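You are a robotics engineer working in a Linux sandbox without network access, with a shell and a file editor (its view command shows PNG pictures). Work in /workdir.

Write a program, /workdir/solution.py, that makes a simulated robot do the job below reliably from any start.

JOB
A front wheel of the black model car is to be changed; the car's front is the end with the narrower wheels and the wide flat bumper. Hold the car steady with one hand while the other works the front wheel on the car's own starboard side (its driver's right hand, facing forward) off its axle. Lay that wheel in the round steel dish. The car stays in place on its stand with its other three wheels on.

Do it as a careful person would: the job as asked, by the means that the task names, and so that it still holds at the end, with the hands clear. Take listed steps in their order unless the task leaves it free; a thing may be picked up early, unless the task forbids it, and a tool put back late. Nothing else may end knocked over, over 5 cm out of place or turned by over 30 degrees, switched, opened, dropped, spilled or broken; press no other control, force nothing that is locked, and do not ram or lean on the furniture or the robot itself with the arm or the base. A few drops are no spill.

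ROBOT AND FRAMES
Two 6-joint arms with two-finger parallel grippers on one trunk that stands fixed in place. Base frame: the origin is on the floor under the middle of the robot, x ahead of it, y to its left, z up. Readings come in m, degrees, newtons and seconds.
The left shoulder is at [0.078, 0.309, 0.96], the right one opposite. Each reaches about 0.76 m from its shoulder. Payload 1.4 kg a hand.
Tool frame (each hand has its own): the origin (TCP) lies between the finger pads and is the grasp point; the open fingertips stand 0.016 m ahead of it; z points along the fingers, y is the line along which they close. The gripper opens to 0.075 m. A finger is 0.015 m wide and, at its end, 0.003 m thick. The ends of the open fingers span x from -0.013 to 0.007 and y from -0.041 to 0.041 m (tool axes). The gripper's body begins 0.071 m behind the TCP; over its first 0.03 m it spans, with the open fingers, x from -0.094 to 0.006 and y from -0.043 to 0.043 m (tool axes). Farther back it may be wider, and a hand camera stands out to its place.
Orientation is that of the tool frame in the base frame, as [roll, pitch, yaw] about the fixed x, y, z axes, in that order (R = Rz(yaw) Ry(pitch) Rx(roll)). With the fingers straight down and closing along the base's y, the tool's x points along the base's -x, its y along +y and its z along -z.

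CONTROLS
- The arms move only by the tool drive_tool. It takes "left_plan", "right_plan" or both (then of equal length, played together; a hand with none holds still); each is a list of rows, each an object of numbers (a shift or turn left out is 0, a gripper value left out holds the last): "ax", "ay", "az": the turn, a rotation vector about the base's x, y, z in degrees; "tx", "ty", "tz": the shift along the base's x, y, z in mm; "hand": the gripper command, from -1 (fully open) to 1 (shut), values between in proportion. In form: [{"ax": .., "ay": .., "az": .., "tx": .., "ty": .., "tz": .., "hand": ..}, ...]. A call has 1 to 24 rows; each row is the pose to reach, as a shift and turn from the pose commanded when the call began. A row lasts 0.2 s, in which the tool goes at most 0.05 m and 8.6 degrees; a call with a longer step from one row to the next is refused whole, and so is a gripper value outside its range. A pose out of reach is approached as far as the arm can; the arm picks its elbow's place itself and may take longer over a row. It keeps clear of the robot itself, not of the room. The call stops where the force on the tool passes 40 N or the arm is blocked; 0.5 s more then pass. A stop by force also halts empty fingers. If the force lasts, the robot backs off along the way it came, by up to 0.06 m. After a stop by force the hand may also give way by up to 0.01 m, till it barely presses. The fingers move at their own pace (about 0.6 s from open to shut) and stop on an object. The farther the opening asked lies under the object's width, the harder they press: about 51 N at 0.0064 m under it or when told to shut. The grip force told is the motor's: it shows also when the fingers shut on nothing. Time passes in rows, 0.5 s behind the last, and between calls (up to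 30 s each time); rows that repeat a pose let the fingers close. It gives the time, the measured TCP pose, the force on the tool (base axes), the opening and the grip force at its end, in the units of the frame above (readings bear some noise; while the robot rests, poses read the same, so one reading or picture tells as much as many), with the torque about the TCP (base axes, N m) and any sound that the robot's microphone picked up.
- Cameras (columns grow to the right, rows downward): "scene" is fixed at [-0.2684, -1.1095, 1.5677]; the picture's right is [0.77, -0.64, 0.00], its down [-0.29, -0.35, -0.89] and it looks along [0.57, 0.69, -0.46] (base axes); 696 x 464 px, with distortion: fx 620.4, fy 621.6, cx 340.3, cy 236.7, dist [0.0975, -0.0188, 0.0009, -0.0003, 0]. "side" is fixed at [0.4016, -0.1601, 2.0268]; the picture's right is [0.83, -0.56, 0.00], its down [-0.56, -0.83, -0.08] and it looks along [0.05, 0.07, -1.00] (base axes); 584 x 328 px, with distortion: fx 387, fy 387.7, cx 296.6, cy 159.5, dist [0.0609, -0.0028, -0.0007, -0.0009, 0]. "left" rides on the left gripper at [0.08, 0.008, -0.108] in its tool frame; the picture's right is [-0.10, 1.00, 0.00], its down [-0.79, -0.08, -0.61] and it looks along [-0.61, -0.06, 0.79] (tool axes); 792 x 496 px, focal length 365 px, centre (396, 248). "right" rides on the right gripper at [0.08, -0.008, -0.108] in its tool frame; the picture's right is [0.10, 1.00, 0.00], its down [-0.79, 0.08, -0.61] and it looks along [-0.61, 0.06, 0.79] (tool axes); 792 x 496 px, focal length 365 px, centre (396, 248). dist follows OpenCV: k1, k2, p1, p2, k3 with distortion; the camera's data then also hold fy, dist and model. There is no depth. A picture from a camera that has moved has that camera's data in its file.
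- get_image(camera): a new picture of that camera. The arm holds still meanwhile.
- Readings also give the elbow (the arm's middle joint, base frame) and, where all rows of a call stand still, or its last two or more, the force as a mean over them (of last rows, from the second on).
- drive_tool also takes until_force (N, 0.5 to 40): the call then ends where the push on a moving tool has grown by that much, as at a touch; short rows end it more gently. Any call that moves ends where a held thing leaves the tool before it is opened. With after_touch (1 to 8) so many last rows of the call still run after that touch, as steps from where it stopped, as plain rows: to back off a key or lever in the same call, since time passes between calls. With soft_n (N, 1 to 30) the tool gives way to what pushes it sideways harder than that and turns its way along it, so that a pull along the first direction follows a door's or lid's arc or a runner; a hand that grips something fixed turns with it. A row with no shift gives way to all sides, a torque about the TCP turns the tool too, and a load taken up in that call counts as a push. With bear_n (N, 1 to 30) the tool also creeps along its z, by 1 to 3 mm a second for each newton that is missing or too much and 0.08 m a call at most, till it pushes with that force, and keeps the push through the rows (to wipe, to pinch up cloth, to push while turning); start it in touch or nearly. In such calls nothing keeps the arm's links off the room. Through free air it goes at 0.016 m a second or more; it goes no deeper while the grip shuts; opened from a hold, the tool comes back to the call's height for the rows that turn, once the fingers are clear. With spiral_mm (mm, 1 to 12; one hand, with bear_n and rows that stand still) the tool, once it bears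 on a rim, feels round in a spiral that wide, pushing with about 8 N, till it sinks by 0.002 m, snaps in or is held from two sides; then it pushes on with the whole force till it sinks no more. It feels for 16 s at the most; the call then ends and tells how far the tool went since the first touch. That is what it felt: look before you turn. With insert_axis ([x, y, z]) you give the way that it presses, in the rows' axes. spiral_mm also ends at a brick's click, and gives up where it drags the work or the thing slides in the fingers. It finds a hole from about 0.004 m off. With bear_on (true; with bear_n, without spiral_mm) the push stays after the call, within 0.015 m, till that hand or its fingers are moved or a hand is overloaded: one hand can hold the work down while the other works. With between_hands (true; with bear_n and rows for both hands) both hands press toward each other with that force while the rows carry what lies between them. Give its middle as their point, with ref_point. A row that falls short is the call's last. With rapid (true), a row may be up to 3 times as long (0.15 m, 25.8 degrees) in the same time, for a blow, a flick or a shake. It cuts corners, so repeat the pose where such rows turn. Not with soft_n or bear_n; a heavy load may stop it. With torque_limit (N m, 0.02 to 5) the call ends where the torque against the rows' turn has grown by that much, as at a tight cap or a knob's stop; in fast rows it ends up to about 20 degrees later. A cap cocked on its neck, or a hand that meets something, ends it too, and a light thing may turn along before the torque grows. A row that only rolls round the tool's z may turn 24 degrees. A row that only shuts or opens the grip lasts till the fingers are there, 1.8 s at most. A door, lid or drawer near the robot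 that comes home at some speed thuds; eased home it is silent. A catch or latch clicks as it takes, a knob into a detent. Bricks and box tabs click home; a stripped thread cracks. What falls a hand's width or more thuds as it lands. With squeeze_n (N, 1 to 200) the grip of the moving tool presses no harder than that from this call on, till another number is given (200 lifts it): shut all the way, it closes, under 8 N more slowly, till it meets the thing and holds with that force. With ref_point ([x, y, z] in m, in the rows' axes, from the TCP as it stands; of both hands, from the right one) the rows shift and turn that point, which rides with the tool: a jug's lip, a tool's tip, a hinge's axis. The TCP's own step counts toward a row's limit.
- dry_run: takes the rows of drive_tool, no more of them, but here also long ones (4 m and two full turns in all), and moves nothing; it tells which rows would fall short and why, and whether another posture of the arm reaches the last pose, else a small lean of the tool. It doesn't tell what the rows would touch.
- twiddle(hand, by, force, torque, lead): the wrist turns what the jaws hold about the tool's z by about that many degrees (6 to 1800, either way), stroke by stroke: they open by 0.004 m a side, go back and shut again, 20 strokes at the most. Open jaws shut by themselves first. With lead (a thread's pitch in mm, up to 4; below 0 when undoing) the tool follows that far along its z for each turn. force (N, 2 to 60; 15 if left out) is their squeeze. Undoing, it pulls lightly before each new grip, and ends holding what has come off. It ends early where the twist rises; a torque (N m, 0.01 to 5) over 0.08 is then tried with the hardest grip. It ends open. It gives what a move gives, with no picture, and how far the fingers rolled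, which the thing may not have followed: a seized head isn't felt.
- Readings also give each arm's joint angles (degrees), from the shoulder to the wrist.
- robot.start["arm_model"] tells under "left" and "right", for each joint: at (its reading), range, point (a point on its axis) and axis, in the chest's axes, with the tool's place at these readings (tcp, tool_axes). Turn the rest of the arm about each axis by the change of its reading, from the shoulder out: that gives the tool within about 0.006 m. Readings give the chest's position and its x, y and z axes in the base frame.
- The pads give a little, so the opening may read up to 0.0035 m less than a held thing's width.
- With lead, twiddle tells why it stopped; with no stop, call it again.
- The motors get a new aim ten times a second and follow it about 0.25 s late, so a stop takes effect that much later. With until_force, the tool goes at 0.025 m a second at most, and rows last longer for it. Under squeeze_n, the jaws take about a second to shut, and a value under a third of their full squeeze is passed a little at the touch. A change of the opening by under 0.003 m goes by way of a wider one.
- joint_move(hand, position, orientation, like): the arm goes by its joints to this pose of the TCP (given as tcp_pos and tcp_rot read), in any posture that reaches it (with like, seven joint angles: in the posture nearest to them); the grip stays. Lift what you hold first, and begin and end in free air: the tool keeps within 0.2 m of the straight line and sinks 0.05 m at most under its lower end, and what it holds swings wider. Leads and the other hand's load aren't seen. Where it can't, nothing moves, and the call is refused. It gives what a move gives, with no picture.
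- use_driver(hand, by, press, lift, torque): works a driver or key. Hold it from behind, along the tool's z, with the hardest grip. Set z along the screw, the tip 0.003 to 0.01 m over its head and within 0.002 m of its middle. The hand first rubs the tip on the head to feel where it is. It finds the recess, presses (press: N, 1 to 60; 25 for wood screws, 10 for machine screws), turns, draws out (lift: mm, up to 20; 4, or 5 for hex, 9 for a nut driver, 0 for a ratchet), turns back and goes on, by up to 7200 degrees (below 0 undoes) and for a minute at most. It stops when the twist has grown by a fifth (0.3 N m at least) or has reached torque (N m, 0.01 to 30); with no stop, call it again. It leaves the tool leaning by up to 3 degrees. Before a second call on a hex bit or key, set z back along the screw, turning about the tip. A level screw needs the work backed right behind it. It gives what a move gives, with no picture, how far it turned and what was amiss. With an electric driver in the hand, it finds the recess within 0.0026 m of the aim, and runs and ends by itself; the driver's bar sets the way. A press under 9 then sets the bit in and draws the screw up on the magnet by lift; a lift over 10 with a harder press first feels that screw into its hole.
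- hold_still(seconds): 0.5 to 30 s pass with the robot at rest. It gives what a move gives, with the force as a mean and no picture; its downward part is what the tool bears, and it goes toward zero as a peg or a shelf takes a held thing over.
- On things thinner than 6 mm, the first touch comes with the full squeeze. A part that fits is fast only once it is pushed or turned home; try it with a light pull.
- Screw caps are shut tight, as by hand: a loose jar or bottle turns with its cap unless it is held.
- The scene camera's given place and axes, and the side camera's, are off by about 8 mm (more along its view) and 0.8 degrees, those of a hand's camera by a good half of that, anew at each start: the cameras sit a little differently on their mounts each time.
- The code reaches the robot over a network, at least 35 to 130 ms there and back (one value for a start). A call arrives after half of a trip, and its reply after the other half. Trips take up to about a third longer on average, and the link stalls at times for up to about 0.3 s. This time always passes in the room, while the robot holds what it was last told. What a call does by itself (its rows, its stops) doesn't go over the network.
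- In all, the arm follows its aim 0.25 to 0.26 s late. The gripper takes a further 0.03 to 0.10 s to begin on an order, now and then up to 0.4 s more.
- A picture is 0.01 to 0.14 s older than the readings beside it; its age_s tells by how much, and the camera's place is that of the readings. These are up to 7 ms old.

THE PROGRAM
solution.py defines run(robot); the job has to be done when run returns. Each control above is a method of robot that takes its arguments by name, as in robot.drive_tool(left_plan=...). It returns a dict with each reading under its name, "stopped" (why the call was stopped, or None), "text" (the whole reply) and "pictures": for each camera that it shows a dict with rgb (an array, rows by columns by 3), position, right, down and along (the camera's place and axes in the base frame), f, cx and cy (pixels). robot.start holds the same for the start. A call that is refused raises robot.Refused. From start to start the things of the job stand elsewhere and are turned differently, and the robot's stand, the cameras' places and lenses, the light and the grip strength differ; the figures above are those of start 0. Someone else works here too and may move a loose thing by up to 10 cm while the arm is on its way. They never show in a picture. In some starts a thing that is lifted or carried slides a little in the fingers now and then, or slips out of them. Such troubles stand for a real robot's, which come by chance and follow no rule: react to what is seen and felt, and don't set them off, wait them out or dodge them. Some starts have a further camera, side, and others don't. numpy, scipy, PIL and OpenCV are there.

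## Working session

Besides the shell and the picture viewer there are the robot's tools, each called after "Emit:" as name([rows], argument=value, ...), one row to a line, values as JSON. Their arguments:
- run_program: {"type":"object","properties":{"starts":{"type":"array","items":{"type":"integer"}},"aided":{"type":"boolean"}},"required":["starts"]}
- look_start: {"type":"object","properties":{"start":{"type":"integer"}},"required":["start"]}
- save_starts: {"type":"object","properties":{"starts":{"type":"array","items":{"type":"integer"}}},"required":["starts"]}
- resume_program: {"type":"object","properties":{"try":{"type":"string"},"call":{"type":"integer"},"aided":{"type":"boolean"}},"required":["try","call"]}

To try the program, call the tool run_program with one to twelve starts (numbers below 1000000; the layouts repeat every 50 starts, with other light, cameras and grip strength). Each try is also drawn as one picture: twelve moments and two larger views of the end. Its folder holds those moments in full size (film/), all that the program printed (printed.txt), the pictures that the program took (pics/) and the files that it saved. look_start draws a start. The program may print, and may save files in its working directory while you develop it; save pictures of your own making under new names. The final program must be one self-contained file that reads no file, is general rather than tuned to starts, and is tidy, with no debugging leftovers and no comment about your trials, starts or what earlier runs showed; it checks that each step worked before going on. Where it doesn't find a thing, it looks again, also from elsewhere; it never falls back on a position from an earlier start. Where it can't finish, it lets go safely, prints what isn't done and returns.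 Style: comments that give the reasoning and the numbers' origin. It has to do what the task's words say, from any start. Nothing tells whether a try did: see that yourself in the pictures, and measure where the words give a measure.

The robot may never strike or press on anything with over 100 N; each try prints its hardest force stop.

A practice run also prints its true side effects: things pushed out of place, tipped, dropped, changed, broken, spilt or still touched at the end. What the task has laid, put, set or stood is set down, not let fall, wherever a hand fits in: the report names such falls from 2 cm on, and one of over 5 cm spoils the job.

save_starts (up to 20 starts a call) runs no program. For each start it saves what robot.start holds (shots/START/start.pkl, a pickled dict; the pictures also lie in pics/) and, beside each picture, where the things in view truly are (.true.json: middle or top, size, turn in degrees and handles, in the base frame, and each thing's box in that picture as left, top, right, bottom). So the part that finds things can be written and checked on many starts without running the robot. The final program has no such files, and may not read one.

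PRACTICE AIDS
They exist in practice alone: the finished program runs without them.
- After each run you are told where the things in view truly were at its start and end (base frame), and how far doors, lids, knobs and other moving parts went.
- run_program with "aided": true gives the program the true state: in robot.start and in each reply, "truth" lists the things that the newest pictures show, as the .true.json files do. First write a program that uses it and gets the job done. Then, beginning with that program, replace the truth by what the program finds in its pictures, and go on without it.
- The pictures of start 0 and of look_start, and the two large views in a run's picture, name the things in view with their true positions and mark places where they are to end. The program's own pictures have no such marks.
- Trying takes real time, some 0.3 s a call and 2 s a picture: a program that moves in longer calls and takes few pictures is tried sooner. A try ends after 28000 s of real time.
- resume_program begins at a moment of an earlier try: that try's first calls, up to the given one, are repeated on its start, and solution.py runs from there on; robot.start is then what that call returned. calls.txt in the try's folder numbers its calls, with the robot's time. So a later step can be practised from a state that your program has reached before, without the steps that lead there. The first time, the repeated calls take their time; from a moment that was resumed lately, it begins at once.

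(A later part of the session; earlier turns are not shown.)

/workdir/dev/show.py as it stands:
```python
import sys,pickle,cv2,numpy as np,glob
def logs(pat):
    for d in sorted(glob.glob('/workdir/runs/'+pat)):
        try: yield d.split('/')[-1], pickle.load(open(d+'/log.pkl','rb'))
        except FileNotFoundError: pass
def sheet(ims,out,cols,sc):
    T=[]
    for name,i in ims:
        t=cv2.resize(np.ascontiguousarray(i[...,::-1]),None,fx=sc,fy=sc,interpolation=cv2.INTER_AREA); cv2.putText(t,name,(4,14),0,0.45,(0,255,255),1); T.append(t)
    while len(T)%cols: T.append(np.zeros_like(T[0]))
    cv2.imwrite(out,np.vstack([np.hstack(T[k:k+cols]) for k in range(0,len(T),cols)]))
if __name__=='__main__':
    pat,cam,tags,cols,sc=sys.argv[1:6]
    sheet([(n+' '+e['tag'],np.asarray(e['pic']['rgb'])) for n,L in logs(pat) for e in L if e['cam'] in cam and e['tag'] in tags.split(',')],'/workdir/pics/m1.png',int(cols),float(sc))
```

```bash
cd /workdir && wc -l dev/main.py && sed -n 1,420p dev/main.py
```

```text
813 dev/main.py
"""Take the starboard front wheel off the model car and lay it in the steel dish.

The left hand presses the car onto its stand while the right hand grips the tyre
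across its diameter, pulls it off along the axle and lays it flat in the dish.

The arms' readings are off by up to a few centimetres, differently in each posture,
and the open jaws clear the tyre by only 3 mm a side. So each hand finds its target
with its own camera, and again at every step as it closes in: camera and fingers
share the error, which then cancels.

Units are metres, degrees and newtons.
"""
import itertools
from collections import namedtuple

import cv2
import numpy as np
from scipy import ndimage
from scipy.optimize import least_squares
from scipy.spatial.transform import Rotation


class Setback(Exception):
    """A step did not work; the text says how."""


# ------------------------------------------------------------------ geometry

X, Y, UP = np.eye(3)
ORIGIN = np.zeros(3)


class Pose(namedtuple('Pose', 'pos rot score', defaults=[0.0])):
    """Where a thing is; score tells how well its outline was seen there (0 to 1)."""

    def at(self, points):
        """The thing's own points in the outer frame."""
        return self.pos + np.asarray(points) @ self.rot.T

    def carry(self, inner):
        """A pose that is given in this frame, in the outer frame."""
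        return Pose(self.at(inner.pos), self.rot @ inner.rot)

    def relate(self, outer):
        """A pose that is given in the outer frame, in this frame."""
        return Pose((outer.pos - self.pos) @ self.rot, self.rot.T @ outer.rot)


def turn(vector):
    return Rotation.from_rotvec(vector, degrees=True).as_matrix()


def rotvec(rot):
    return Rotation.from_matrix(rot).as_rotvec(degrees=True)


def heading(vector):
    return np.degrees(np.arctan2(vector[1], vector[0]))


def pointing(pitch, yaw=0.0, roll=0.0):
    """A tool raised from straight down by pitch, toward yaw, and rolled about its fingers."""
    return turn(UP * yaw) @ turn(Y * (180 - pitch)) @ turn(UP * roll)


def box(xs, ys, zs):
    return np.array(list(itertools.product(xs, ys, zs)), float)


def rings(radius, *xs):
    """Circles round the x axis; two of them span a cylinder."""
    angles = np.linspace(0, 2 * np.pi, 48, endpoint=False)
    return np.array([(x, radius * np.cos(a), radius * np.sin(a)) for x in xs for a in angles])


# -------------------------------------------------------------------- models
# A model is a list of convex parts: (corner points, tint, probes along the outline).
# A tint weighs log red, green and blue such that the part exceeds its surroundings
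# by 1 or more. Only differences across an outline count, so exposure and colour cast
# drop out. The sizes are the things' own, measured in pictures from several sides.

BLACK = np.float32([-2, 0, 0])  # bench, floor and wall are all rich in red
GREEN = np.float32([-2, 2, 0])
ORANGE = np.float32([2, 0, -2])
STEEL = np.float32([0, -3, 3])  # grey on a yellow bench

# A front wheel, x along the axle and inboard. Off the ground, light shows through its spokes.
WHEEL_RADIUS, WHEEL_HALF = 0.0345, 0.0175
TYRE = rings(WHEEL_RADIUS, -WHEEL_HALF, WHEEL_HALF)
LOOSE_WHEEL = [(TYRE, BLACK, 90)]
WHEEL = LOOSE_WHEEL + [(rings(0.023, -0.016), -BLACK, 60)]
LYING = turn(Y * 90)
RESTING = [LYING] + [turn(UP * yaw) for yaw in range(0, 180, 45)]

# The car, from the middle of its starboard front wheel: x to port, y aft, z up.
# The bumper and the narrow and wide wheels tell which end is which.
STRAPS = np.array([[0.0295, 0.085, 0.019], [0.0295, 0.178, 0.019]])
STRAP = np.vstack([box((-0.0245, 0.0245), (-0.008, 0.008), (0,)),
                   box((-0.0325,), (-0.008, 0.008), (-0.014,))])
SLEEVE = np.vstack([box((0.065,), (0.053, 0.059), (0.022, 0.032)),
                    box((0.091,), (0.054, 0.060), (0.026, 0.036))])
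BUMPER = box((-0.0165, 0.2195), (-0.09, -0.054), (-0.015,))
PORT_HOLLOW = rings(0.0257, 0.175) + [0, 0.008, 0.017]
REAR_TYRE = rings(0.036, -0.032, 0.032) + [0.004, 0.291, 0.005]
NOSE = [(PORT_HOLLOW, BLACK, 25), (STRAP + STRAPS[0], GREEN, 30), (SLEEVE, ORANGE, 30),
        (TYRE, BLACK, 50)]
CAR = NOSE + [(STRAP + STRAPS[1], GREEN, 30), (REAR_TYRE, BLACK, 50), (BUMPER, STEEL, 30)]
# Where to hold: near the line of the pull, and clear of the switch and the leads. It is
# the middle of the 16 mm ledge along the top deck's near edge; farther in, fingertips skid.
DECK = np.array([0.070, 0.029, 0.017])

# The dish, from the middle of its rim.
DISH_RADIUS, DISH_DEPTH, DISH_HEIGHT = 0.073, 0.0285, 0.042
DISH = [(rings(DISH_RADIUS, 0)[:, ::-1], STEEL, 80)]

# The hand, in the tool frame; the finger is given from its pad outward.
TIP = UP * 0.016
FINGER = np.array([(0.004, -0.001, 0.018), (0.004, 0.003, 0.018),
                   (0.004, 0.025, -0.06), (-0.09, -0.001, -0.06)])
PALM = box((-0.09, 0.004), (-0.06, 0.06), (-0.061, -0.09))


def underside(rot):
    """From the middle of a wheel that is turned so, down to its lowest point."""
    upright = abs(rot[2, 0])
    return WHEEL_HALF * upright + WHEEL_RADIUS * np.sqrt(max(0, 1 - upright ** 2))


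# -------------------------------------------------------------------- vision

def sample(image, pixels):
    return cv2.remap(image, pixels.astype(np.float32), None, cv2.INTER_LINEAR,
                     borderMode=cv2.BORDER_REPLICATE)


class View:
    """A hand camera's picture, in which models are found by their outlines."""

    def __init__(self, picture, mount):
        axes = np.array([picture['right'], picture['down'], picture['along']], float).T
        self.axes = Rotation.from_matrix(axes).as_matrix()
        self.pos = np.array(picture['position']) + self.axes @ mount
        self.focal, self.centre = picture['f'], np.array([picture['cx'], picture['cy']])
        # The blur and the added 8 keep the grain in black parts from counting as contrast.
        self.log = np.log(cv2.GaussianBlur(np.float32(picture['rgb']), (0, 0), 0.8) + 8)
        self.clear = np.zeros(self.log.shape[:2], np.float32)
        self.clear[2:-2, 2:-2] = 1

    def project(self, points):
        local = (points - self.pos) @ self.axes
        return local[..., :2] / np.maximum(local[..., 2:], 0.01) * self.focal + self.centre

    def ray(self, pixel):
        return self.axes @ np.r_[(pixel - self.centre) / self.focal, 1]

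    def hide(self, points):
        """Ignore what lies behind this solid."""
        cv2.fillConvexPoly(self.clear, cv2.convexHull(np.int32(self.project(points))), 0)

    def darkness(self, point):
        return cv2.getRectSubPix(self.log @ BLACK, (15, 15), self.project(point)).mean()

    def outline(self, corners, pose, count):
        """Evenly spaced points on a part's outline, and their outward normals in the picture."""
        pixels = self.project(pose.at(corners))
        hull = cv2.convexHull(np.float32(pixels), returnPoints=False)[:, 0]
        after = np.roll(hull, -1)
        sides = pixels[after] - pixels[hull]
        lengths = np.linalg.norm(sides, axis=1) + 1e-9
        ends = np.cumsum(lengths)
        marks = (np.arange(count) + 0.5) * ends[-1] / count
        i = np.searchsorted(ends, marks)
        rest = ((ends[i] - marks) / lengths[i])[:, None]
        points = corners[hull[i]] * rest + corners[after[i]] * (1 - rest)
        return points, sides[i, ::-1] * [1, -1] / lengths[i, None]

    def match(self, model, pose, moves, gap):
        """For each move (shift, turn) of the pose: the mean contrast between gap pixels
        inside and outside the model's outlines, and the share of them that is in view."""
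        pivot = np.mean([corners.mean(0) for corners, _, _ in model], axis=0)
        turns = (turn(moves[:, 3:]) @ pose.rot).transpose(0, 2, 1)
        contrast, seen = [], []
        for corners, tint, count in model:
            points, normals = self.outline(corners, pose, count)
            pixels = self.project(pose.at(pivot) + moves[:, None, :3] + (points - pivot) @ turns)
            image = cv2.GaussianBlur(self.log @ tint, (0, 0), gap / 2.5)
            step = sample(image, pixels - gap * normals) - sample(image, pixels + gap * normals)
            seen.append(sample(self.clear, pixels))
            contrast.append(np.tanh(step) * seen[-1])
        return np.hstack(contrast).mean(1), np.hstack(seen).mean(1)

    def refine(self, model, pose, shift, angle):
        """Fit a model that is within about shift and angle of the pose. Each round draws
        poses round the best of the last, and looks at a narrower band along the outline."""
        random = np.random.default_rng(0)
        pivot = np.mean([corners.mean(0) for corners, _, _ in model], axis=0)
        spread = np.r_[np.broadcast_to(shift, 3), np.broadcast_to(angle, 3)]
        widest = 0.6 * np.max(shift) * self.focal / np.linalg.norm(pose.at(pivot) - self.pos)
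        scatter, drift = np.eye(6), np.zeros(6)
        for gap in np.geomspace(max(widest, 2), 1.5, 12):
            draws = random.multivariate_normal(np.zeros(6), scatter, 500)
            contrast, _ = self.match(model, pose, draws * spread, gap)
            # A slight pull toward the guess settles what the picture leaves open.
            best = draws[np.argsort(0.01 * ((draws + drift) ** 2).sum(1) - contrast)[:40]]
            scatter = 0.25 * scatter + 0.75 * best.T @ best / len(best)
            drift += best.mean(0)
            move = best.mean(0) * spread
            rot = turn(move[3:]) @ pose.rot
            pose = Pose(pose.at(pivot) + move[:3] - rot @ pivot, rot)
        contrast, seen = self.match(model, pose, np.zeros((1, 6)), 2.5)
        # Up to half of the outline may be hidden without lowering the score.
        return pose._replace(score=contrast[0] / max(seen[0], 0.5))

    def search(self, model, pose, span, angle):
        """Find a model anywhere within span of the pose: refine the likeliest few places."""
        count = 20000
        span = np.broadcast_to(span, 3)
        moves = np.zeros((count, 6))
        moves[:, :3] = np.random.default_rng(0).uniform(-span, span, (count, 3))
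        pitch = max(0.005, np.cbrt(np.prod(2 * span) / count))
        gap = 0.6 * pitch * self.focal / np.linalg.norm(pose.pos - self.pos)
        contrast, _ = self.match(model, pose, moves, gap)
        fits = []
        for _ in range(3):
            shift = moves[contrast.argmax(), :3]
            fits.append(self.refine(model, Pose(pose.pos + shift, pose.rot), pitch, angle))
            contrast[np.linalg.norm(moves[:, :3] - shift, axis=1) < 3 * pitch] = -1
        return likeliest(fits)

    def travelled(self, earlier, point, direction):
        """How far what was at the point in an earlier view has moved along a direction."""
        size = np.array([121, 81])
        patch = cv2.getRectSubPix(earlier.log, size, earlier.project(point))
        corner = cv2.minMaxLoc(cv2.matchTemplate(self.log, patch, cv2.TM_CCOEFF_NORMED))[3]
        per_metre = (self.project(point + direction * 0.01) - self.project(point)) / 0.01
        return (corner + size // 2 - self.project(point)) @ per_metre / (per_metre @ per_metre)


def likeliest(fits):
    return max(fits, key=lambda fit: fit.score, default=Pose(ORIGIN, np.eye(3)))


def spot_car(view):
    """Take each pair of green patches for the battery straps, and fit the whole car to it."""
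    green = ndimage.binary_opening(view.log @ GREEN > 0.8, iterations=2)
    labels, _ = ndimage.label(ndimage.binary_closing(green, iterations=3))
    largest = np.argsort(-np.bincount(labels.ravel())[1:])[:4] + 1
    rays = [view.ray(np.argwhere(labels == label).mean(0)[::-1]) for label in largest]
    rays = [ray / -ray[2] for ray in rays if ray[2] < 0]
    fits = []
    for front, rear in itertools.permutations(rays, 2):
        # Both straps lie at one height, so their known spacing gives the distance.
        drop = np.linalg.norm(STRAPS[1] - STRAPS[0]) / np.linalg.norm(rear - front)
        if 0.12 < drop < 0.5:
            rot = turn(UP * (heading(rear - front) - 90))
            guess = Pose(view.pos + front * drop - rot @ STRAPS[0], rot)
            fits.append(view.refine(CAR, view.refine(CAR, guess, 0.015, (3, 3, 6)), 0.006, 3))
    return likeliest(fits)


def spot_wheel(view, ground, span, rot=LYING, angle=3):
    """The likeliest wheel that rests on a level surface, within span of this point."""
    return view.search(LOOSE_WHEEL, Pose(ground + UP * underside(rot), rot), span, angle)


# ---------------------------------------------------------------------- arms

# N m per radian, from how far each joint gives under a push. The wrist is the soft part.
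STIFFNESS = np.array([80.0, 80.0, 80.0, 10.0, 10.0, 10.0])
OPEN, SHUT = -1, 1


def ramp(change, step):
    """Split a move (shift, turn) into rows; 6 degrees a row keeps under the limit of 8.6."""
    rows = max(1, np.linalg.norm(change[:3]) / step, np.linalg.norm(change[3:]) / 6)
    return np.linspace(0, 1, int(np.ceil(rows)) + 1)[1:, None] * change


def difference(start, end):
    return np.r_[end.pos - start.pos, rotvec(end.rot @ start.rot.T)]


class Arm:
    """One arm with its gripper and camera. Both arms share the newest readings."""

    def __init__(self, robot, side, readings):
        self.robot, self.side, self.readings = robot, side, readings
        model = robot.start['arm_model'][side]
        chest = Pose(np.array(robot.start['chest position']), np.eye(3))
        self.live = [i for i, axis in enumerate(model['axis']) if np.any(axis)]
        axes = np.array(model['axis'], float)[self.live]
        self.axes = axes / np.linalg.norm(axes, axis=1)[:, None]
        self.pivots = chest.at(model['point'])[self.live]
        self.zero = np.array(model['at'])[self.live]
        tool_axes = Rotation.from_matrix(np.transpose(model['tool_axes'])).as_matrix()
        self.zero_tool = chest.carry(Pose(model['tcp'], tool_axes))
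        # The command runs ahead of the soft joints, so plans leave room before the
        # joints' stops, and more before the straight elbow, where the readings go astray.
        self.low, self.high = np.array(model['range'], float)[self.live].T + [[6], [-6]]
        self.low[2] = 40
        self.mount = ORIGIN  # the camera's offset from its given place, in its own axes
        self.held = None     # the wheel's pose in the tool frame while it is gripped
        self.lean = np.zeros(6)  # how far the command lies beyond what the hand presses on
        self.way_out = []    # tool poses that lead back into free air, the nearest last
        self.heard = ''      # the sounds during the last move

    @property
    def tool(self):
        rot = Rotation.from_euler('xyz', self.readings[self.side + '_tcp_rot'], degrees=True)
        return Pose(np.array(self.readings[self.side + '_tcp_pos']), rot.as_matrix())

    @property
    def joints(self):
        return np.array(self.readings[self.side + '_joint angles'])[self.live]

    @property
    def width(self):
        return self.readings[self.side + '_width']

    def bearing(self, point):
        return heading(point - self.pivots[0])

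    def tool_at(self, joints):
        link = Pose(ORIGIN, np.eye(3))
        for pivot, rot in zip(self.pivots, turn(self.axes * (joints - self.zero)[:, None])):
            link = link.carry(Pose(pivot - rot @ pivot, rot))
        return link.carry(self.zero_tool)

    def posture(self, target, rot, point, start, weights=1.0):
        """Joints that put a point of the tool on the target, as near to rot as reach allows."""
        def miss(joints):
            tool = self.tool_at(joints)
            return np.r_[(tool.at(point) - target) * 5000, rotvec(tool.rot @ rot.T) * weights]
        start = np.clip(start, self.low + 1, self.high - 1)
        return least_squares(miss, start, bounds=(self.low, self.high)).x

    def reachable(self, target, rot, point=ORIGIN, weights=1.0):
        return self.tool_at(self.posture(target, rot, point, self.joints, weights)).rot

    def drive(self, changes, **hand):
        """Play rows of (shift, turn), each counted from the present command."""
        rows = [dict(zip(('tx', 'ty', 'tz', 'ax', 'ay', 'az'),
                         np.r_[change[:3] * 1000, change[3:]].tolist()), **hand)
                for change in changes]
        try:
            reply = self.robot.drive_tool(**{self.side + '_plan': rows})
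        except self.robot.Refused as why:
            raise Setback(f'a move of the {self.side} arm was refused: {why}') from why
        self.readings.update(reply)
        self.heard = str(reply.get('heard', ''))
        if reply['stopped']:
            self.lean = np.zeros(6)  # a stop puts the command back on the tool
            raise Setback(f'the {self.side} arm was stopped: {reply["stopped"]}')

    def travel(self, target, rot, point=ORIGIN, step=0.03):
        """Take a point of the tool straight to the target, through reachable poses only."""
        tool, joints = self.tool, self.joints
        here = Pose(tool.at(point), tool.rot)
        path = ramp(difference(here, Pose(target, self.reachable(target, rot, point))), step)
        rows = []
        for change in path[:24]:
            joints = self.posture(here.pos + change[:3], turn(change[3:]) @ here.rot, point, joints)
            rows.append(difference(tool, self.tool_at(joints)))
        self.drive(rows)
        if len(path) > 24:
            self.travel(target, rot, point, step)

    def nudge(self, shift):
        self.drive(ramp(np.r_[shift, ORIGIN], 0.01))

    def settle(self, target, rot, tolerance):
        """Travel slowly, then work off what friction has left, short of overshooting."""
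        self.travel(target, rot, step=0.012)
        for _ in range(4):
            if np.linalg.norm(target - self.tool.pos) < tolerance:
                break
            self.nudge(0.7 * (target - self.tool.pos))

    def grip(self, command):
        self.drive(np.zeros((3, 6)), hand=command)

    def press(self, force):
        """Have the fingertips, which rest on something, push with this force: command
        each joint ahead by what it gives under the load. From 0.1 rad (5.7 degrees) on
        the arm may count as blocked, so the force is cut down to stay below that."""
        joints = self.joints
        levers = np.array([self.tool_at(joints + d).at(TIP) - self.tool_at(joints - d).at(TIP)
                           for d in np.eye(6) / 2]) / np.radians(1)
        give = np.degrees(levers @ force / STIFFNESS)
        give /= max(1, np.abs(give).max() / 5.6)
        before, self.lean = self.lean, difference(self.tool_at(joints), self.tool_at(joints + give))
        self.drive(ramp(self.lean - before, 0.012))

    def back_out(self):
        if self.lean.any():
            self.press(ORIGIN)
        while self.way_out:
            pose = self.way_out.pop()
            self.travel(pose.pos, pose.rot, step=0.02)

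    def look(self):
        """A new picture, without what the hand covers."""
        view = View(self.robot.get_image(camera=self.side)['pictures'][self.side], self.mount)
        finger = FINGER + Y * self.width / 2
        for solid in (finger, finger * [1, -1, 1], PALM):
            view.hide(self.tool.at(solid))
        return view

    def stand_by(self, y, yaw, pitch=27):
        """Go to a place high before the bench; at this pitch the camera overlooks it."""
        self.travel(np.array([0.33, y, 1.11]), pointing(pitch, yaw))


# ------------------------------------------------------------- looking round

# Scores from which a fit is believed; true fits score about half as much again.
CAR_SEEN, WHEEL_SEEN, WHEEL_IN_HAND, LOOSE_WHEEL_SEEN, DISH_SEEN = 0.32, 0.38, 0.5, 0.5, 0.58

# Places (y, yaw) to look from, in turn: the left arm's for the car, the right's for the dish.
CAR_LOOKOUTS = [(0.16, -12), (0.26, -30), (0.22, 10)]
```

```bash
cd /workdir && sed -n 420,900p dev/main.py
```

```text
CAR_LOOKOUTS = [(0.16, -12), (0.26, -30), (0.22, 10)]
DISH_LOOKOUTS = [(-0.40, -5), (-0.20, 5), (-0.46, -25), (-0.30, -30)]


def calibrate(arm, y):
    """Find where the camera sits on its mount, from the open fingertips against the wall."""
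    arm.grip(OPEN)
    for pitch in (62, 72, 54):
        arm.stand_by(y, 0, pitch)
        view = arm.look()
        grey = np.exp(view.log).mean(2)
        across, misses = [], []
        for tip in arm.tool.at(box((0.003,), (-0.0385, 0.0385), (0.016,))):
            corner = np.int32(view.project(tip)) - 50
            patch = grey[corner[1]:corner[1] + 110, corner[0]:corner[0] + 100]
            labels, _ = ndimage.label(patch < 0.5 * np.percentile(patch, 75))
            # The finger comes up from below, and is the darkest thing there.
            rows, columns = np.nonzero(labels == labels[60:].flat[patch[60:].argmin()])
            ray = view.ray(corner + [columns[rows <= rows.min() + 3].mean(), rows.min()])
            across.append(np.eye(3) - np.outer(ray, ray) / (ray @ ray))
            misses.append(across[-1] @ (tip - view.pos))
        across, misses = np.vstack(across), np.concatenate(misses)
        offset = np.linalg.lstsq(across, misses, rcond=None)[0]
        # One shift of the camera puts both rays through their tips only if both are right.
        if np.linalg.norm(across @ offset - misses) < 0.002 and np.linalg.norm(offset) < 0.035:
            arm.mount = arm.mount + offset @ view.axes
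            return
    raise Setback(f'the {arm.side} camera cannot make out its fingertips')


def believed(fit, least, name):
    if fit.score < least:
        raise Setback(f'{name} is not to be seen')
    return fit


def find_car(arm):
    fits = []
    for lookout in CAR_LOOKOUTS:
        arm.stand_by(*lookout)
        fits.append(spot_car(arm.look()))
        if fits[-1].score > 0.43:  # more than a car fitted back to front can score
            break
    return believed(likeliest(fits), CAR_SEEN, 'the car')


def find_dish(arm, height):
    """Search the bench for a rim at about this height. Returns the dish and the picture."""
    for y, yaw in DISH_LOOKOUTS:
        arm.stand_by(y, yaw)
        view = arm.look()
        ahead = np.r_[arm.tool.pos[:2], height] + turn(UP * yaw) @ X * 0.27
        dish = view.search(DISH, Pose(ahead, np.eye(3)), (0.22, 0.28, 0.045), (2, 2, 0))
        if dish.score > DISH_SEEN:
            return dish, view
    raise Setback('the dish is not to be seen')


# ------------------------------------------------------- taking the wheel off

def face_wheel(arm, wheel):
    """Bring the open hand before the wheel. Returns the wheel and the hand's orientation."""
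    axle = wheel.rot @ X
    # Nearly along the axle, and twisted about it so that the hand's body leans away
    # from the other hand.
    rot = turn(axle * 34) @ pointing(76, heading(axle))
    # The gap of 6 cm to the fingertips covers the error of a look from afar.
    before = wheel.pos - axle * 0.092
    for place in (before + UP * 0.13, before):
        arm.travel(place, rot)
        arm.way_out.append(Pose(place, rot))
    found = believed(arm.look().search(WHEEL, wheel, 0.05, 2), WHEEL_SEEN, 'the wheel')
    arm.way_out[-1] = Pose(found.pos - axle * 0.07, rot)
    arm.settle(found.pos - axle * 0.06, rot, 0.003)
    found = arm.look().refine(WHEEL, wheel._replace(pos=found.pos), 0.005, 2)
    return wheel._replace(pos=believed(found, WHEEL_SEEN, 'the wheel').pos), rot


def touch_deck(arm, car):
    """Rest the shut fingertips on the front deck. Returns the car as this hand sees it."""
    # The pitch keeps the wide fingers off the shock tower, and grows where reach demands.
    # With less roll the camera would meet the battery, with more the body the other hand.
    rot = pointing(32, arm.bearing(car.at(DECK)), 38)
    rot = arm.reachable(car.at(DECK) + UP * 0.02, rot, TIP)
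    arm.grip(SHUT)
    for back, above, span in ((0.09, 0.04, 0.04), (0.025, 0.025, 0.015)):
        arm.travel(car.at(DECK) - rot @ UP * back + UP * above, rot, TIP)
        arm.way_out.append(Pose(arm.tool.pos + UP * 0.02, rot))
        car = believed(arm.look().search(NOSE, car, span, 3), CAR_SEEN, 'the car')
    arm.travel(car.at(DECK) + UP * 0.015, rot, TIP, 0.01)
    arm.travel(car.at(DECK) - UP * 0.003, rot, TIP, 0.005)
    press_deck(arm, car, -UP * 5)
    return car


def press_deck(arm, car, force):
    """Push, and make sure that it is the deck that bears the fingertips: the command lies
    several centimetres deep, so beside the deck they would sink, and on a fitting stay high."""
    arm.press(force)
    miss = (arm.tool.at(TIP) - car.at(DECK)) @ car.rot
    if np.any(np.abs(miss) > (0.03, 0.02, 0.014)):
        raise Setback('the left hand does not rest on the deck')


def grip_wheel(arm, model, wheel, rot, approach):
    """Slide the jaws over the tyre by sight and shut them. Returns the wheel in the hand."""
    first_seen = wheel.pos
    # At 40 mm from the wheel's middle the fingertips are just short of the tyre. At 11 mm
    # they overlap it by 22 mm: a firm hold, but too little to wedge between open jaws.
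    for back in (0.04, 0.025, 0.011):
        for _ in range(3):
            arm.settle(wheel.pos - approach * back, rot, 0.0015)
            found = believed(arm.look().refine(model, wheel, 0.004, 2), WHEEL_SEEN, 'the wheel')
            wheel = wheel._replace(pos=found.pos)
            if (wheel.pos - first_seen) @ approach > 0.012:
                raise Setback('a finger pushes the wheel ahead of it')
            miss = np.abs((wheel.pos - approach * back - arm.tool.pos) @ rot)
            if np.all(miss < (0.005, 0.0018, 0.004)):
                break
        if np.any(miss > (0.009, 0.004, 0.008)):
            raise Setback('the jaws cannot be lined up with the wheel')
    arm.grip(SHUT)
    if not grips_tyre(arm):
        raise Setback('the jaws did not close on the tyre')
    return arm.tool.relate(wheel)


def grips_tyre(arm):
    return abs(arm.width - 2 * WHEEL_RADIUS) < 0.0045


def pull_wheel(right, left, car, axle):
    """Pull in small steps, of about 7 N each, till the wheel pops out of its seat."""
    start, before = right.tool, left.look()
    for _ in range(7):
        right.nudge(-axle * 0.005)
        if 'pop' in right.heard:
            return
        if (start.pos - right.tool.pos) @ axle > 0.015:
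            # Without the sound, the wheel is off only if the car stayed behind.
            if left.look().travelled(before, car.at(SLEEVE.mean(0)), -axle) < 0.004:
                return
            break
    right.settle(start.pos, start.rot, 0.003)  # puts the car back if it came along
    raise Setback('the wheel did not come off its axle')


def loosen_wheel(left, right, car):
    """Ends with the loosened wheel in the right hand, and the left hand on the car.
    Returns where the wheel sat, as the right arm reads it."""
    right.stand_by(car.pos[1] - 0.06, 25, 33)
    seen = believed(right.look().search(CAR, car, 0.06, 3), CAR_SEEN, 'the car')
    # The car stands level; the mean of two cameras' headings is better than either.
    level = turn(UP * heading((car.rot + seen.rot) @ X))
    axle = level @ X
    if axle @ X < 0.7:
        raise Setback("the car's starboard side is turned away from the robot")
    wheel, rot = face_wheel(right, Pose(seen.pos, level))
    car = touch_deck(left, car)
    held = grip_wheel(right, WHEEL, wheel, rot, axle)
    # The firm push comes last, as the robot would keep the right hand away from a command
    # that lies so deep. It slants against the pull, the more so the more the fingers do,
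    # which spares the soft wrist; the stand's friction alone holds about 8 N of that.
    slant = np.linalg.norm(left.tool.rot[:2, 2])
    press_deck(left, car, level @ [11 * slant, -3 * slant, -15])
    seat = Pose(right.tool.at(held.pos), level)
    pull_wheel(right, left, car, axle)
    right.held = held
    return seat


def take_over_bench(arm, seat):
    """The wheel leaves its axle beyond the bench's edge. Take it over the bench by the
    shortest way, low and turned flat, where it would neither fall far nor roll."""
    rot, aft = arm.tool.rot, seat.rot @ Y
    # The axle reaches through the wheel's whole width; 12 mm more allow for the hand's lag.
    arm.travel(seat.at((-0.047, 0, 0.003)), rot, arm.held.pos, 0.01)
    # Round the axle's end, then across the bumper, at a height that clears the dish's rim.
    arm.travel(seat.at((-0.043, -0.035, 0.035)), turn(aft * 15) @ rot, arm.held.pos)
    arm.way_out = []
    arm.travel(seat.at((0.09, -0.155, 0.042)), turn(aft * 90) @ rot, arm.held.pos)


# ------------------------------------------------------ laying it in the dish

def look_past_wheel(arm):
    """A picture with the held wheel hidden. Follows the wheel if it has slid in the jaws."""
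    if not grips_tyre(arm):
        raise Setback('the wheel slipped out of the jaws')
    view = arm.look()
    wheel = view.refine(WHEEL, arm.tool.carry(arm.held), 0.004, 6)
    if wheel.score > WHEEL_IN_HAND:
        arm.held = arm.tool.relate(wheel)
    view.hide(arm.tool.carry(arm.held).at(TYRE * 1.05))
    return view


def bring_over(arm, spot, clearance, step=0.03, short=0.0):
    """Hold the wheel as flat as reach allows, with its lowest point so far over the spot,
    or at that height but short of the spot along the slant of the fingers."""
    axis = arm.held.rot @ X
    if axis[2] < 0.7:  # taken standing, from above: a level hand would not fit into the dish
        axis = UP
    flat = Rotation.align_vectors([UP], [axis])[0].as_matrix()
    # The hand's slant to the axle adds to the reach when its body leans toward the robot.
    roll = 100 if axis[0] < 0 else 0
    wish = pointing(0, arm.bearing(spot), roll) @ flat
    rot = arm.reachable(spot + UP * (clearance + 0.025), wish, arm.held.pos, (1, 1, 0.15))
    lying = rot @ arm.held.rot
    # A slanting wheel tips forward from its low edge when it is let go; allow for that.
    back = (lying @ X * WHEEL_HALF + rot @ UP * short) * [1, 1, 0]
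    arm.travel(spot - back + UP * (clearance + underside(lying)), rot, arm.held.pos, step)


def sight_dish(arm, dish):
    """Carry the wheel up to where the dish was, and find it anew."""
    for shift, height in ((ORIGIN, 0.035), (ORIGIN, 0.1), (Y * 0.1, 0.1), (-Y * 0.08, 0.1),
                          (-X * 0.08, 0.1)):
        # Stopping short keeps the dish in the picture, and the arm off the end of its reach.
        bring_over(arm, dish.pos + shift, height, short=height + DISH_DEPTH)
        guess = Pose(dish.pos, np.eye(3))
        found = look_past_wheel(arm).search(DISH, guess, (0.14, 0.14, 0.035), (2, 2, 0))
        if found.score > DISH_SEEN:
            return found
    raise Setback('the dish is not to be seen')


def set_down(arm, floor):
    """Lower the wheel till it rests at about this height, let go and draw the hand off."""
    start = arm.tool.pos[2]
    for step in range(1, 16):
        before = arm.tool.pos[2]
        arm.nudge(-UP * 0.005)
        wheel = arm.tool.carry(arm.held)
        height = wheel.pos[2] - underside(wheel.rot) - floor
        lag = step * 0.005 - (start - arm.tool.pos[2])
        halted = before - arm.tool.pos[2] < 0.0013
        # Friction alone lets the hand trail by up to 15 mm; beyond that it is borne.
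        if (halted and height < 0.006) or height < -0.005 or lag > 0.017:
            break
    held, arm.held = arm.held, None
    # The lag is added, so that the hand truly rises and does not drag the wheel sideways.
    away = arm.tool.pos - arm.tool.rot @ UP * 0.04 + UP * (0.015 + max(lag, 0))
    arm.way_out = [Pose(away + UP * 0.04 - X * 0.03, arm.tool.rot)]
    arm.grip(OPEN)
    arm.travel(away, arm.tool.rot, step=0.01)
    if arm.look().refine(WHEEL, arm.tool.carry(held), 0.003, 10).score > WHEEL_IN_HAND:
        arm.held = held
        arm.grip(SHUT)
        raise Setback('the wheel stuck between the open jaws')


def lay_in_dish(arm, dish):
    # Someone may have moved the dish: follow it till it is found where it was expected.
    for _ in range(3):
        expected, dish = dish, sight_dish(arm, dish)
        if np.linalg.norm((dish.pos - expected.pos)[:2]) < 0.04:
            break
    # First to just over the rim, then to just over the floor.
    for clearance in (DISH_DEPTH + 0.012, 0.015):
        bring_over(arm, dish.pos - UP * DISH_DEPTH, clearance, 0.01)
        arm.way_out = [Pose(arm.tool.pos + UP * 0.05, arm.tool.rot)]
        found = look_past_wheel(arm).search(DISH, dish, 0.02, (2, 2, 0))
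        dish = believed(found, DISH_SEEN, 'the dish')
    bring_over(arm, dish.pos - UP * DISH_DEPTH, 0.006, 0.006)
    set_down(arm, dish.pos[2] - DISH_DEPTH)


# ---------------------------------------------------- fetching a fallen wheel

def find_fallen_wheel(arm, bench, earlier):
    """Search the bench, at this height, for a wheel that the earlier view does not show:
    spare tyres and other black things lie there too. From afar, a standing wheel looks
    like a lying one."""
    for y, yaw in DISH_LOOKOUTS:
        arm.stand_by(y, yaw)
        view = arm.look()
        ahead = np.r_[arm.tool.pos[:2], bench] + turn(UP * yaw) @ X * 0.25
        for _ in range(3):
            wheel = spot_wheel(view, ahead, (0.2, 0.25, 0.015))
            is_new = view.darkness(wheel.pos) - earlier.darkness(wheel.pos) > 1.5
            if is_new and wheel.score > LOOSE_WHEEL_SEEN:
                return wheel
            view.hide(wheel.at(TYRE * 1.3))
    return None


def pick_up(arm, wheel, bench):
    """Take a loose wheel from above, with the jaws across a diameter."""
    # Two looks, with the wheel at these places of the tool frame, well inside the picture.
    for ahead in ([-0.03, 0, 0.15], [0, 0, 0.085]):
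        reach = arm.reachable(wheel.pos, pointing(15, arm.bearing(wheel.pos)))
        approach = reach @ UP
        across = np.cross(approach, wheel.rot @ X)
        across *= np.copysign(1 / np.linalg.norm(across), across @ reach @ Y)
        rot = np.column_stack([np.cross(across, approach), across, approach])
        arm.travel(wheel.pos, rot, ahead)
        view, ground = arm.look(), np.r_[wheel.pos[:2], bench]
        # It may also lean on something, so the fits are free to tilt.
        fits = [spot_wheel(view, ground, (0.06, 0.06, 0.015), way, 15) for way in RESTING]
        wheel = believed(likeliest(fits), LOOSE_WHEEL_SEEN, 'the fallen wheel')
    arm.way_out = [Pose(wheel.pos - approach * 0.03 + UP * 0.06, rot)]
    arm.held = grip_wheel(arm, LOOSE_WHEEL, wheel, rot, approach)


# ------------------------------------------------------------------- the job

ATTEMPTS = 5


class Job:
    """What has been found and done so far, so that a new attempt goes on from there."""

    def __init__(self, robot):
        readings = dict(robot.start)
        self.left, self.right = Arm(robot, 'left', readings), Arm(robot, 'right', readings)
        self.dish = None
        self.first_view = None  # the bench before the wheel came off
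        self.wheel_off = False

    def attempt(self):
        """Returns only when the wheel is seen in the dish, with both hands clear."""
        self.withdraw()
        if self.right.held is None:
            if self.wheel_off and self.wheel_in_dish():
                return
            self.fetch_wheel()
            self.withdraw()
        lay_in_dish(self.right, self.dish)
        self.withdraw()
        if not self.wheel_in_dish():
            raise Setback('the wheel is not in the dish')

    def fetch_wheel(self):
        left, right = self.left, self.right
        if self.wheel_off:
            bench = self.dish.pos[2] - DISH_HEIGHT
            fallen = find_fallen_wheel(right, bench, self.first_view)
            if fallen is not None:
                pick_up(right, fallen, bench)
                return
        # A wheel that slipped out early may still hang on its axle.
        calibrate(left, 0.2)
        calibrate(right, -0.2)
        car = find_car(left)
        if not self.wheel_off:
            # The rim is about as high as the axle.
            self.dish, self.first_view = find_dish(right, car.pos[2])
        seat = loosen_wheel(left, right, car)
        self.wheel_off = True
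        take_over_bench(right, seat)

    def wheel_in_dish(self):
        self.dish, view = find_dish(self.right, self.dish.pos[2])
        wheel = spot_wheel(view, self.dish.pos - UP * DISH_DEPTH, (0.03, 0.03, 0.008))
        off_centre = np.linalg.norm((wheel.pos - self.dish.pos)[:2])
        return wheel.score > LOOSE_WHEEL_SEEN and off_centre < DISH_RADIUS - WHEEL_RADIUS + 0.005

    def withdraw(self):
        """Take both hands back into free air; the right one keeps a wheel that is off."""
        left, right = self.left, self.right
        if right.held is None or not grips_tyre(right):
            right.held = None
            right.grip(OPEN)
            right.back_out()
        if left.way_out:
            left.back_out()
            left.stand_by(*CAR_LOOKOUTS[0])
        right.back_out()

    def give_up(self):
        """Put a held wheel down where the dish was last seen: if the dish has gone from
        there, it has left the bench free."""
        self.withdraw()
        if self.right.held is not None:
            bring_over(self.right, self.dish.pos, 0.02)
            set_down(self.right, self.dish.pos[2] - DISH_HEIGHT)
            self.withdraw()


def run(robot):
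    job = Job(robot)
    for _ in range(ATTEMPTS):
        try:
            job.attempt()
            print('The starboard front wheel is off the car and lies in the dish.')
            return
        except Setback as why:
            print(f'Setback: {why}.')
    try:
        job.give_up()
    except Setback as why:
        print(f'Not done: the hands are not clear, as {why}.')
    print('Not done: the wheel is ' + ('not in the dish.' if job.wheel_off else 'still on the car.'))
```

```bash
cd /workdir && cat dev/harness.py dev/drop.py dev/ed.py dev/best.py dev/ends.py; ls runs | tail -20
```

```text
# ---- development harness
import pickle, sys, traceback
_run = run
LOG, NOTES = [], []
_NAMES = {id(v): k for k, v in dict(WHEEL=WHEEL, LOOSE_WHEEL=LOOSE_WHEEL, CAR=CAR, NOSE=NOSE, DISH=DISH).items()}
def _caller():
    f = sys._getframe(2); names = []
    while f and f.f_code.co_name != 'run': names.append(f.f_code.co_name); f = f.f_back
    return '/'.join(n for n in names[::-1] if n not in ('drive', 'look', '_wrapped', '<listcomp>', '<lambda>', 'attempt', 'fetch_wheel', 'loosen_wheel'))
def _meddle(s, kw, who): return kw
class _Robot:
    def __init__(s, r): s.r, s.start, s.Refused, s.last, s.T = r, r.start, r.Refused, r.start, {}
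    def drive_tool(s, **kw):
        kw = _meddle(s, kw, _caller())
        r = s.last = s.r.drive_tool(**kw); side = list(kw)[0].split('_')[0]; who = _caller()
        short = [r[k] for k in r if 'reach' in k]; row = kw[side + '_plan'][-1]
        NOTES.append('%.1f %s %s d%s -> %s F%s w%.4f q%s %s' % (r['t'], side[0], who, [round(row[k]) for k in ('tx', 'ty', 'tz')], r[side + '_tcp_pos'], r[side + '_contact_force'], r[side + '_width'], [round(x) for x in r[side + '_joint angles']], r.get('heard', '') + (' L%s' % r['left_tcp_pos'] if side == 'right' and ('pull' in who or 'take_over' in who) else '')))
        if short or r['stopped'] or r.get('heard', 'pop') != 'pop': print('!!', r['t'], side, who, str(short)[:130], r['stopped'], r.get('heard')); NOTES.append('!! %s %s' % (short, r['stopped']))
        return r
    def get_image(s, camera):
        r = s.r.get_image(camera=camera); pic = dict(r['pictures'][camera])
        pic['png'] = cv2.imencode('.jpg', np.asarray(pic.pop('rgb')), [cv2.IMWRITE_JPEG_QUALITY, 97, cv2.IMWRITE_JPEG_SAMPLING_FACTOR, cv2.IMWRITE_JPEG_SAMPLING_FACTOR_444])[1]
        LOG.append(dict(tag=_caller(), cam=camera, pic=pic, fits=[], state={k: v for k, v in s.last.items() if k not in ('pictures', 'text', 'truth', 'arm_model')}, truth=r.get('truth')))
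        return r
_depth = [0]
def _spy(name):
    inner = getattr(View, name)
    def _wrapped(self, model, pose, *a):
        _depth[0] += 1; out = inner(self, model, pose, *a); _depth[0] -= 1
        if not _depth[0]:
            LOG[-1]['mount'] = (self.pos - LOG[-1]['pic']['position']) @ self.axes
            LOG[-1]['fits'].append((_NAMES.get(id(model)), tuple(pose), tuple(out), name, a))
            NOTES.append('    #%d %s %s %s %.2f d%s r%s' % (len(LOG) - 1, LOG[-1]['tag'], _NAMES.get(id(model)), out.pos.round(4), out.score, ((out.pos - pose.pos) * 1000).round(), rotvec(out.rot).round(1)))
        return out
    setattr(View, name, _wrapped)
_spy('refine'); _spy('search')
def run(robot):
    np.set_printoptions(precision=4, suppress=True)
    try: _run(_Robot(robot))
    finally:
        pickle.dump(LOG, open('log.pkl', 'wb')); open('notes.txt', 'w').write('\n'.join(NOTES) + '\n')

def _meddle(s, kw, who):
    dish = [t for t in s.start['truth'] if 'dish' in t['name']][0]
    key = int(round(dish['centre'][0] * 1000))
    where, frac = min({697: (0, 0.35), 688: (0, 0.5), 655: (0, 0.65), 679: (0, 0.8), 578: (0, 1.0), 567: (1, 0.35), 553: (1, 0.6), 474: (1, 0.7)}.items(), key=lambda kv: abs(kv[0] - key))[1]
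    rows = kw.get('right_plan', [])
    if ['take_over_bench', 'sight_dish/bring_over'][where] in who and len(rows) > 8 and not hasattr(s, 'dropped'):
        s.dropped = True
        k = int(len(rows) * frac); print('drop', where, 'at', k, 'of', len(rows))
        s.r.drive_tool(right_plan=rows[:k] + [dict(rows[k - 1], hand=-1)] * 4)
        return dict(right_plan=[dict(tx=0, ty=0, tz=0, hand=1)] * 4)
    return kw
class Ed:
    def __init__(s,p='/workdir/dev/main.py'): s.p=p; s.s=open(p).read()
    def rep(s,a,b):
        assert s.s.count(a)==1,(s.s.count(a),a); s.s=s.s.replace(a,b)
    def between(s,a,b,new):
        i=s.s.index(a); j=s.s.index(b,i) if b else len(s.s); s.s=s.s[:i]+new+s.s[j:]
    def save(s): open(s.p,'w').write(s.s)
import sys; sys.path.insert(0,'/workdir/dev')
from see import *
ims=[]
for a in sys.argv[3:]:
    pat,which=a.split(':')
    for n,L in load(pat):
        idx=eval('list(%s)'%which) if which[0] in 'r[(' else [i for i,e in enumerate(L) if which in e['tag']]
        for i in idx:
            if i>=len(L): continue
            e=L[i]; fs={}
            for f in e['fits']:
                if f[0] and (f[0] not in fs or f[2][2]>fs[f[0]][2][2]): fs[f[0]]=f
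            ims.append(('%s #%d %s %s'%(n[9:],i,e['tag'][-14:],' '.join('%.2f'%f[2][2] for f in fs.values())),draw(view(e),[(f[0],Pose(*f[2]),(0,255,255)) for f in fs.values()])[:400,100:700]))
sheet(ims,'/workdir/pics/m1.png',int(sys.argv[1]),float(sys.argv[2]))
import sys,glob,cv2,numpy as np
sys.path.insert(0,'/workdir/dev')
from show import sheet
ims=[]
for p in sys.argv[1:]:
    for d in sorted(glob.glob('/workdir/runs/'+p)):
        f=sorted(glob.glob(d+'/film/*.png'))[-1]
        ims.append((d.split('/')[-1],np.ascontiguousarray(cv2.imread(f)[120:400,130:,::-1])))
sheet(ims,'/workdir/pics/m1.png',3,0.8)
040_start302
040_start305
040_start311
040_start312
041_start313
041_start317
041_start319
041_start321
041_start322
041_start325
041_start341
041_start347
042_start313
042_start317
042_start319
042_start321
042_start322
042_start325
042_start341
042_start347
```

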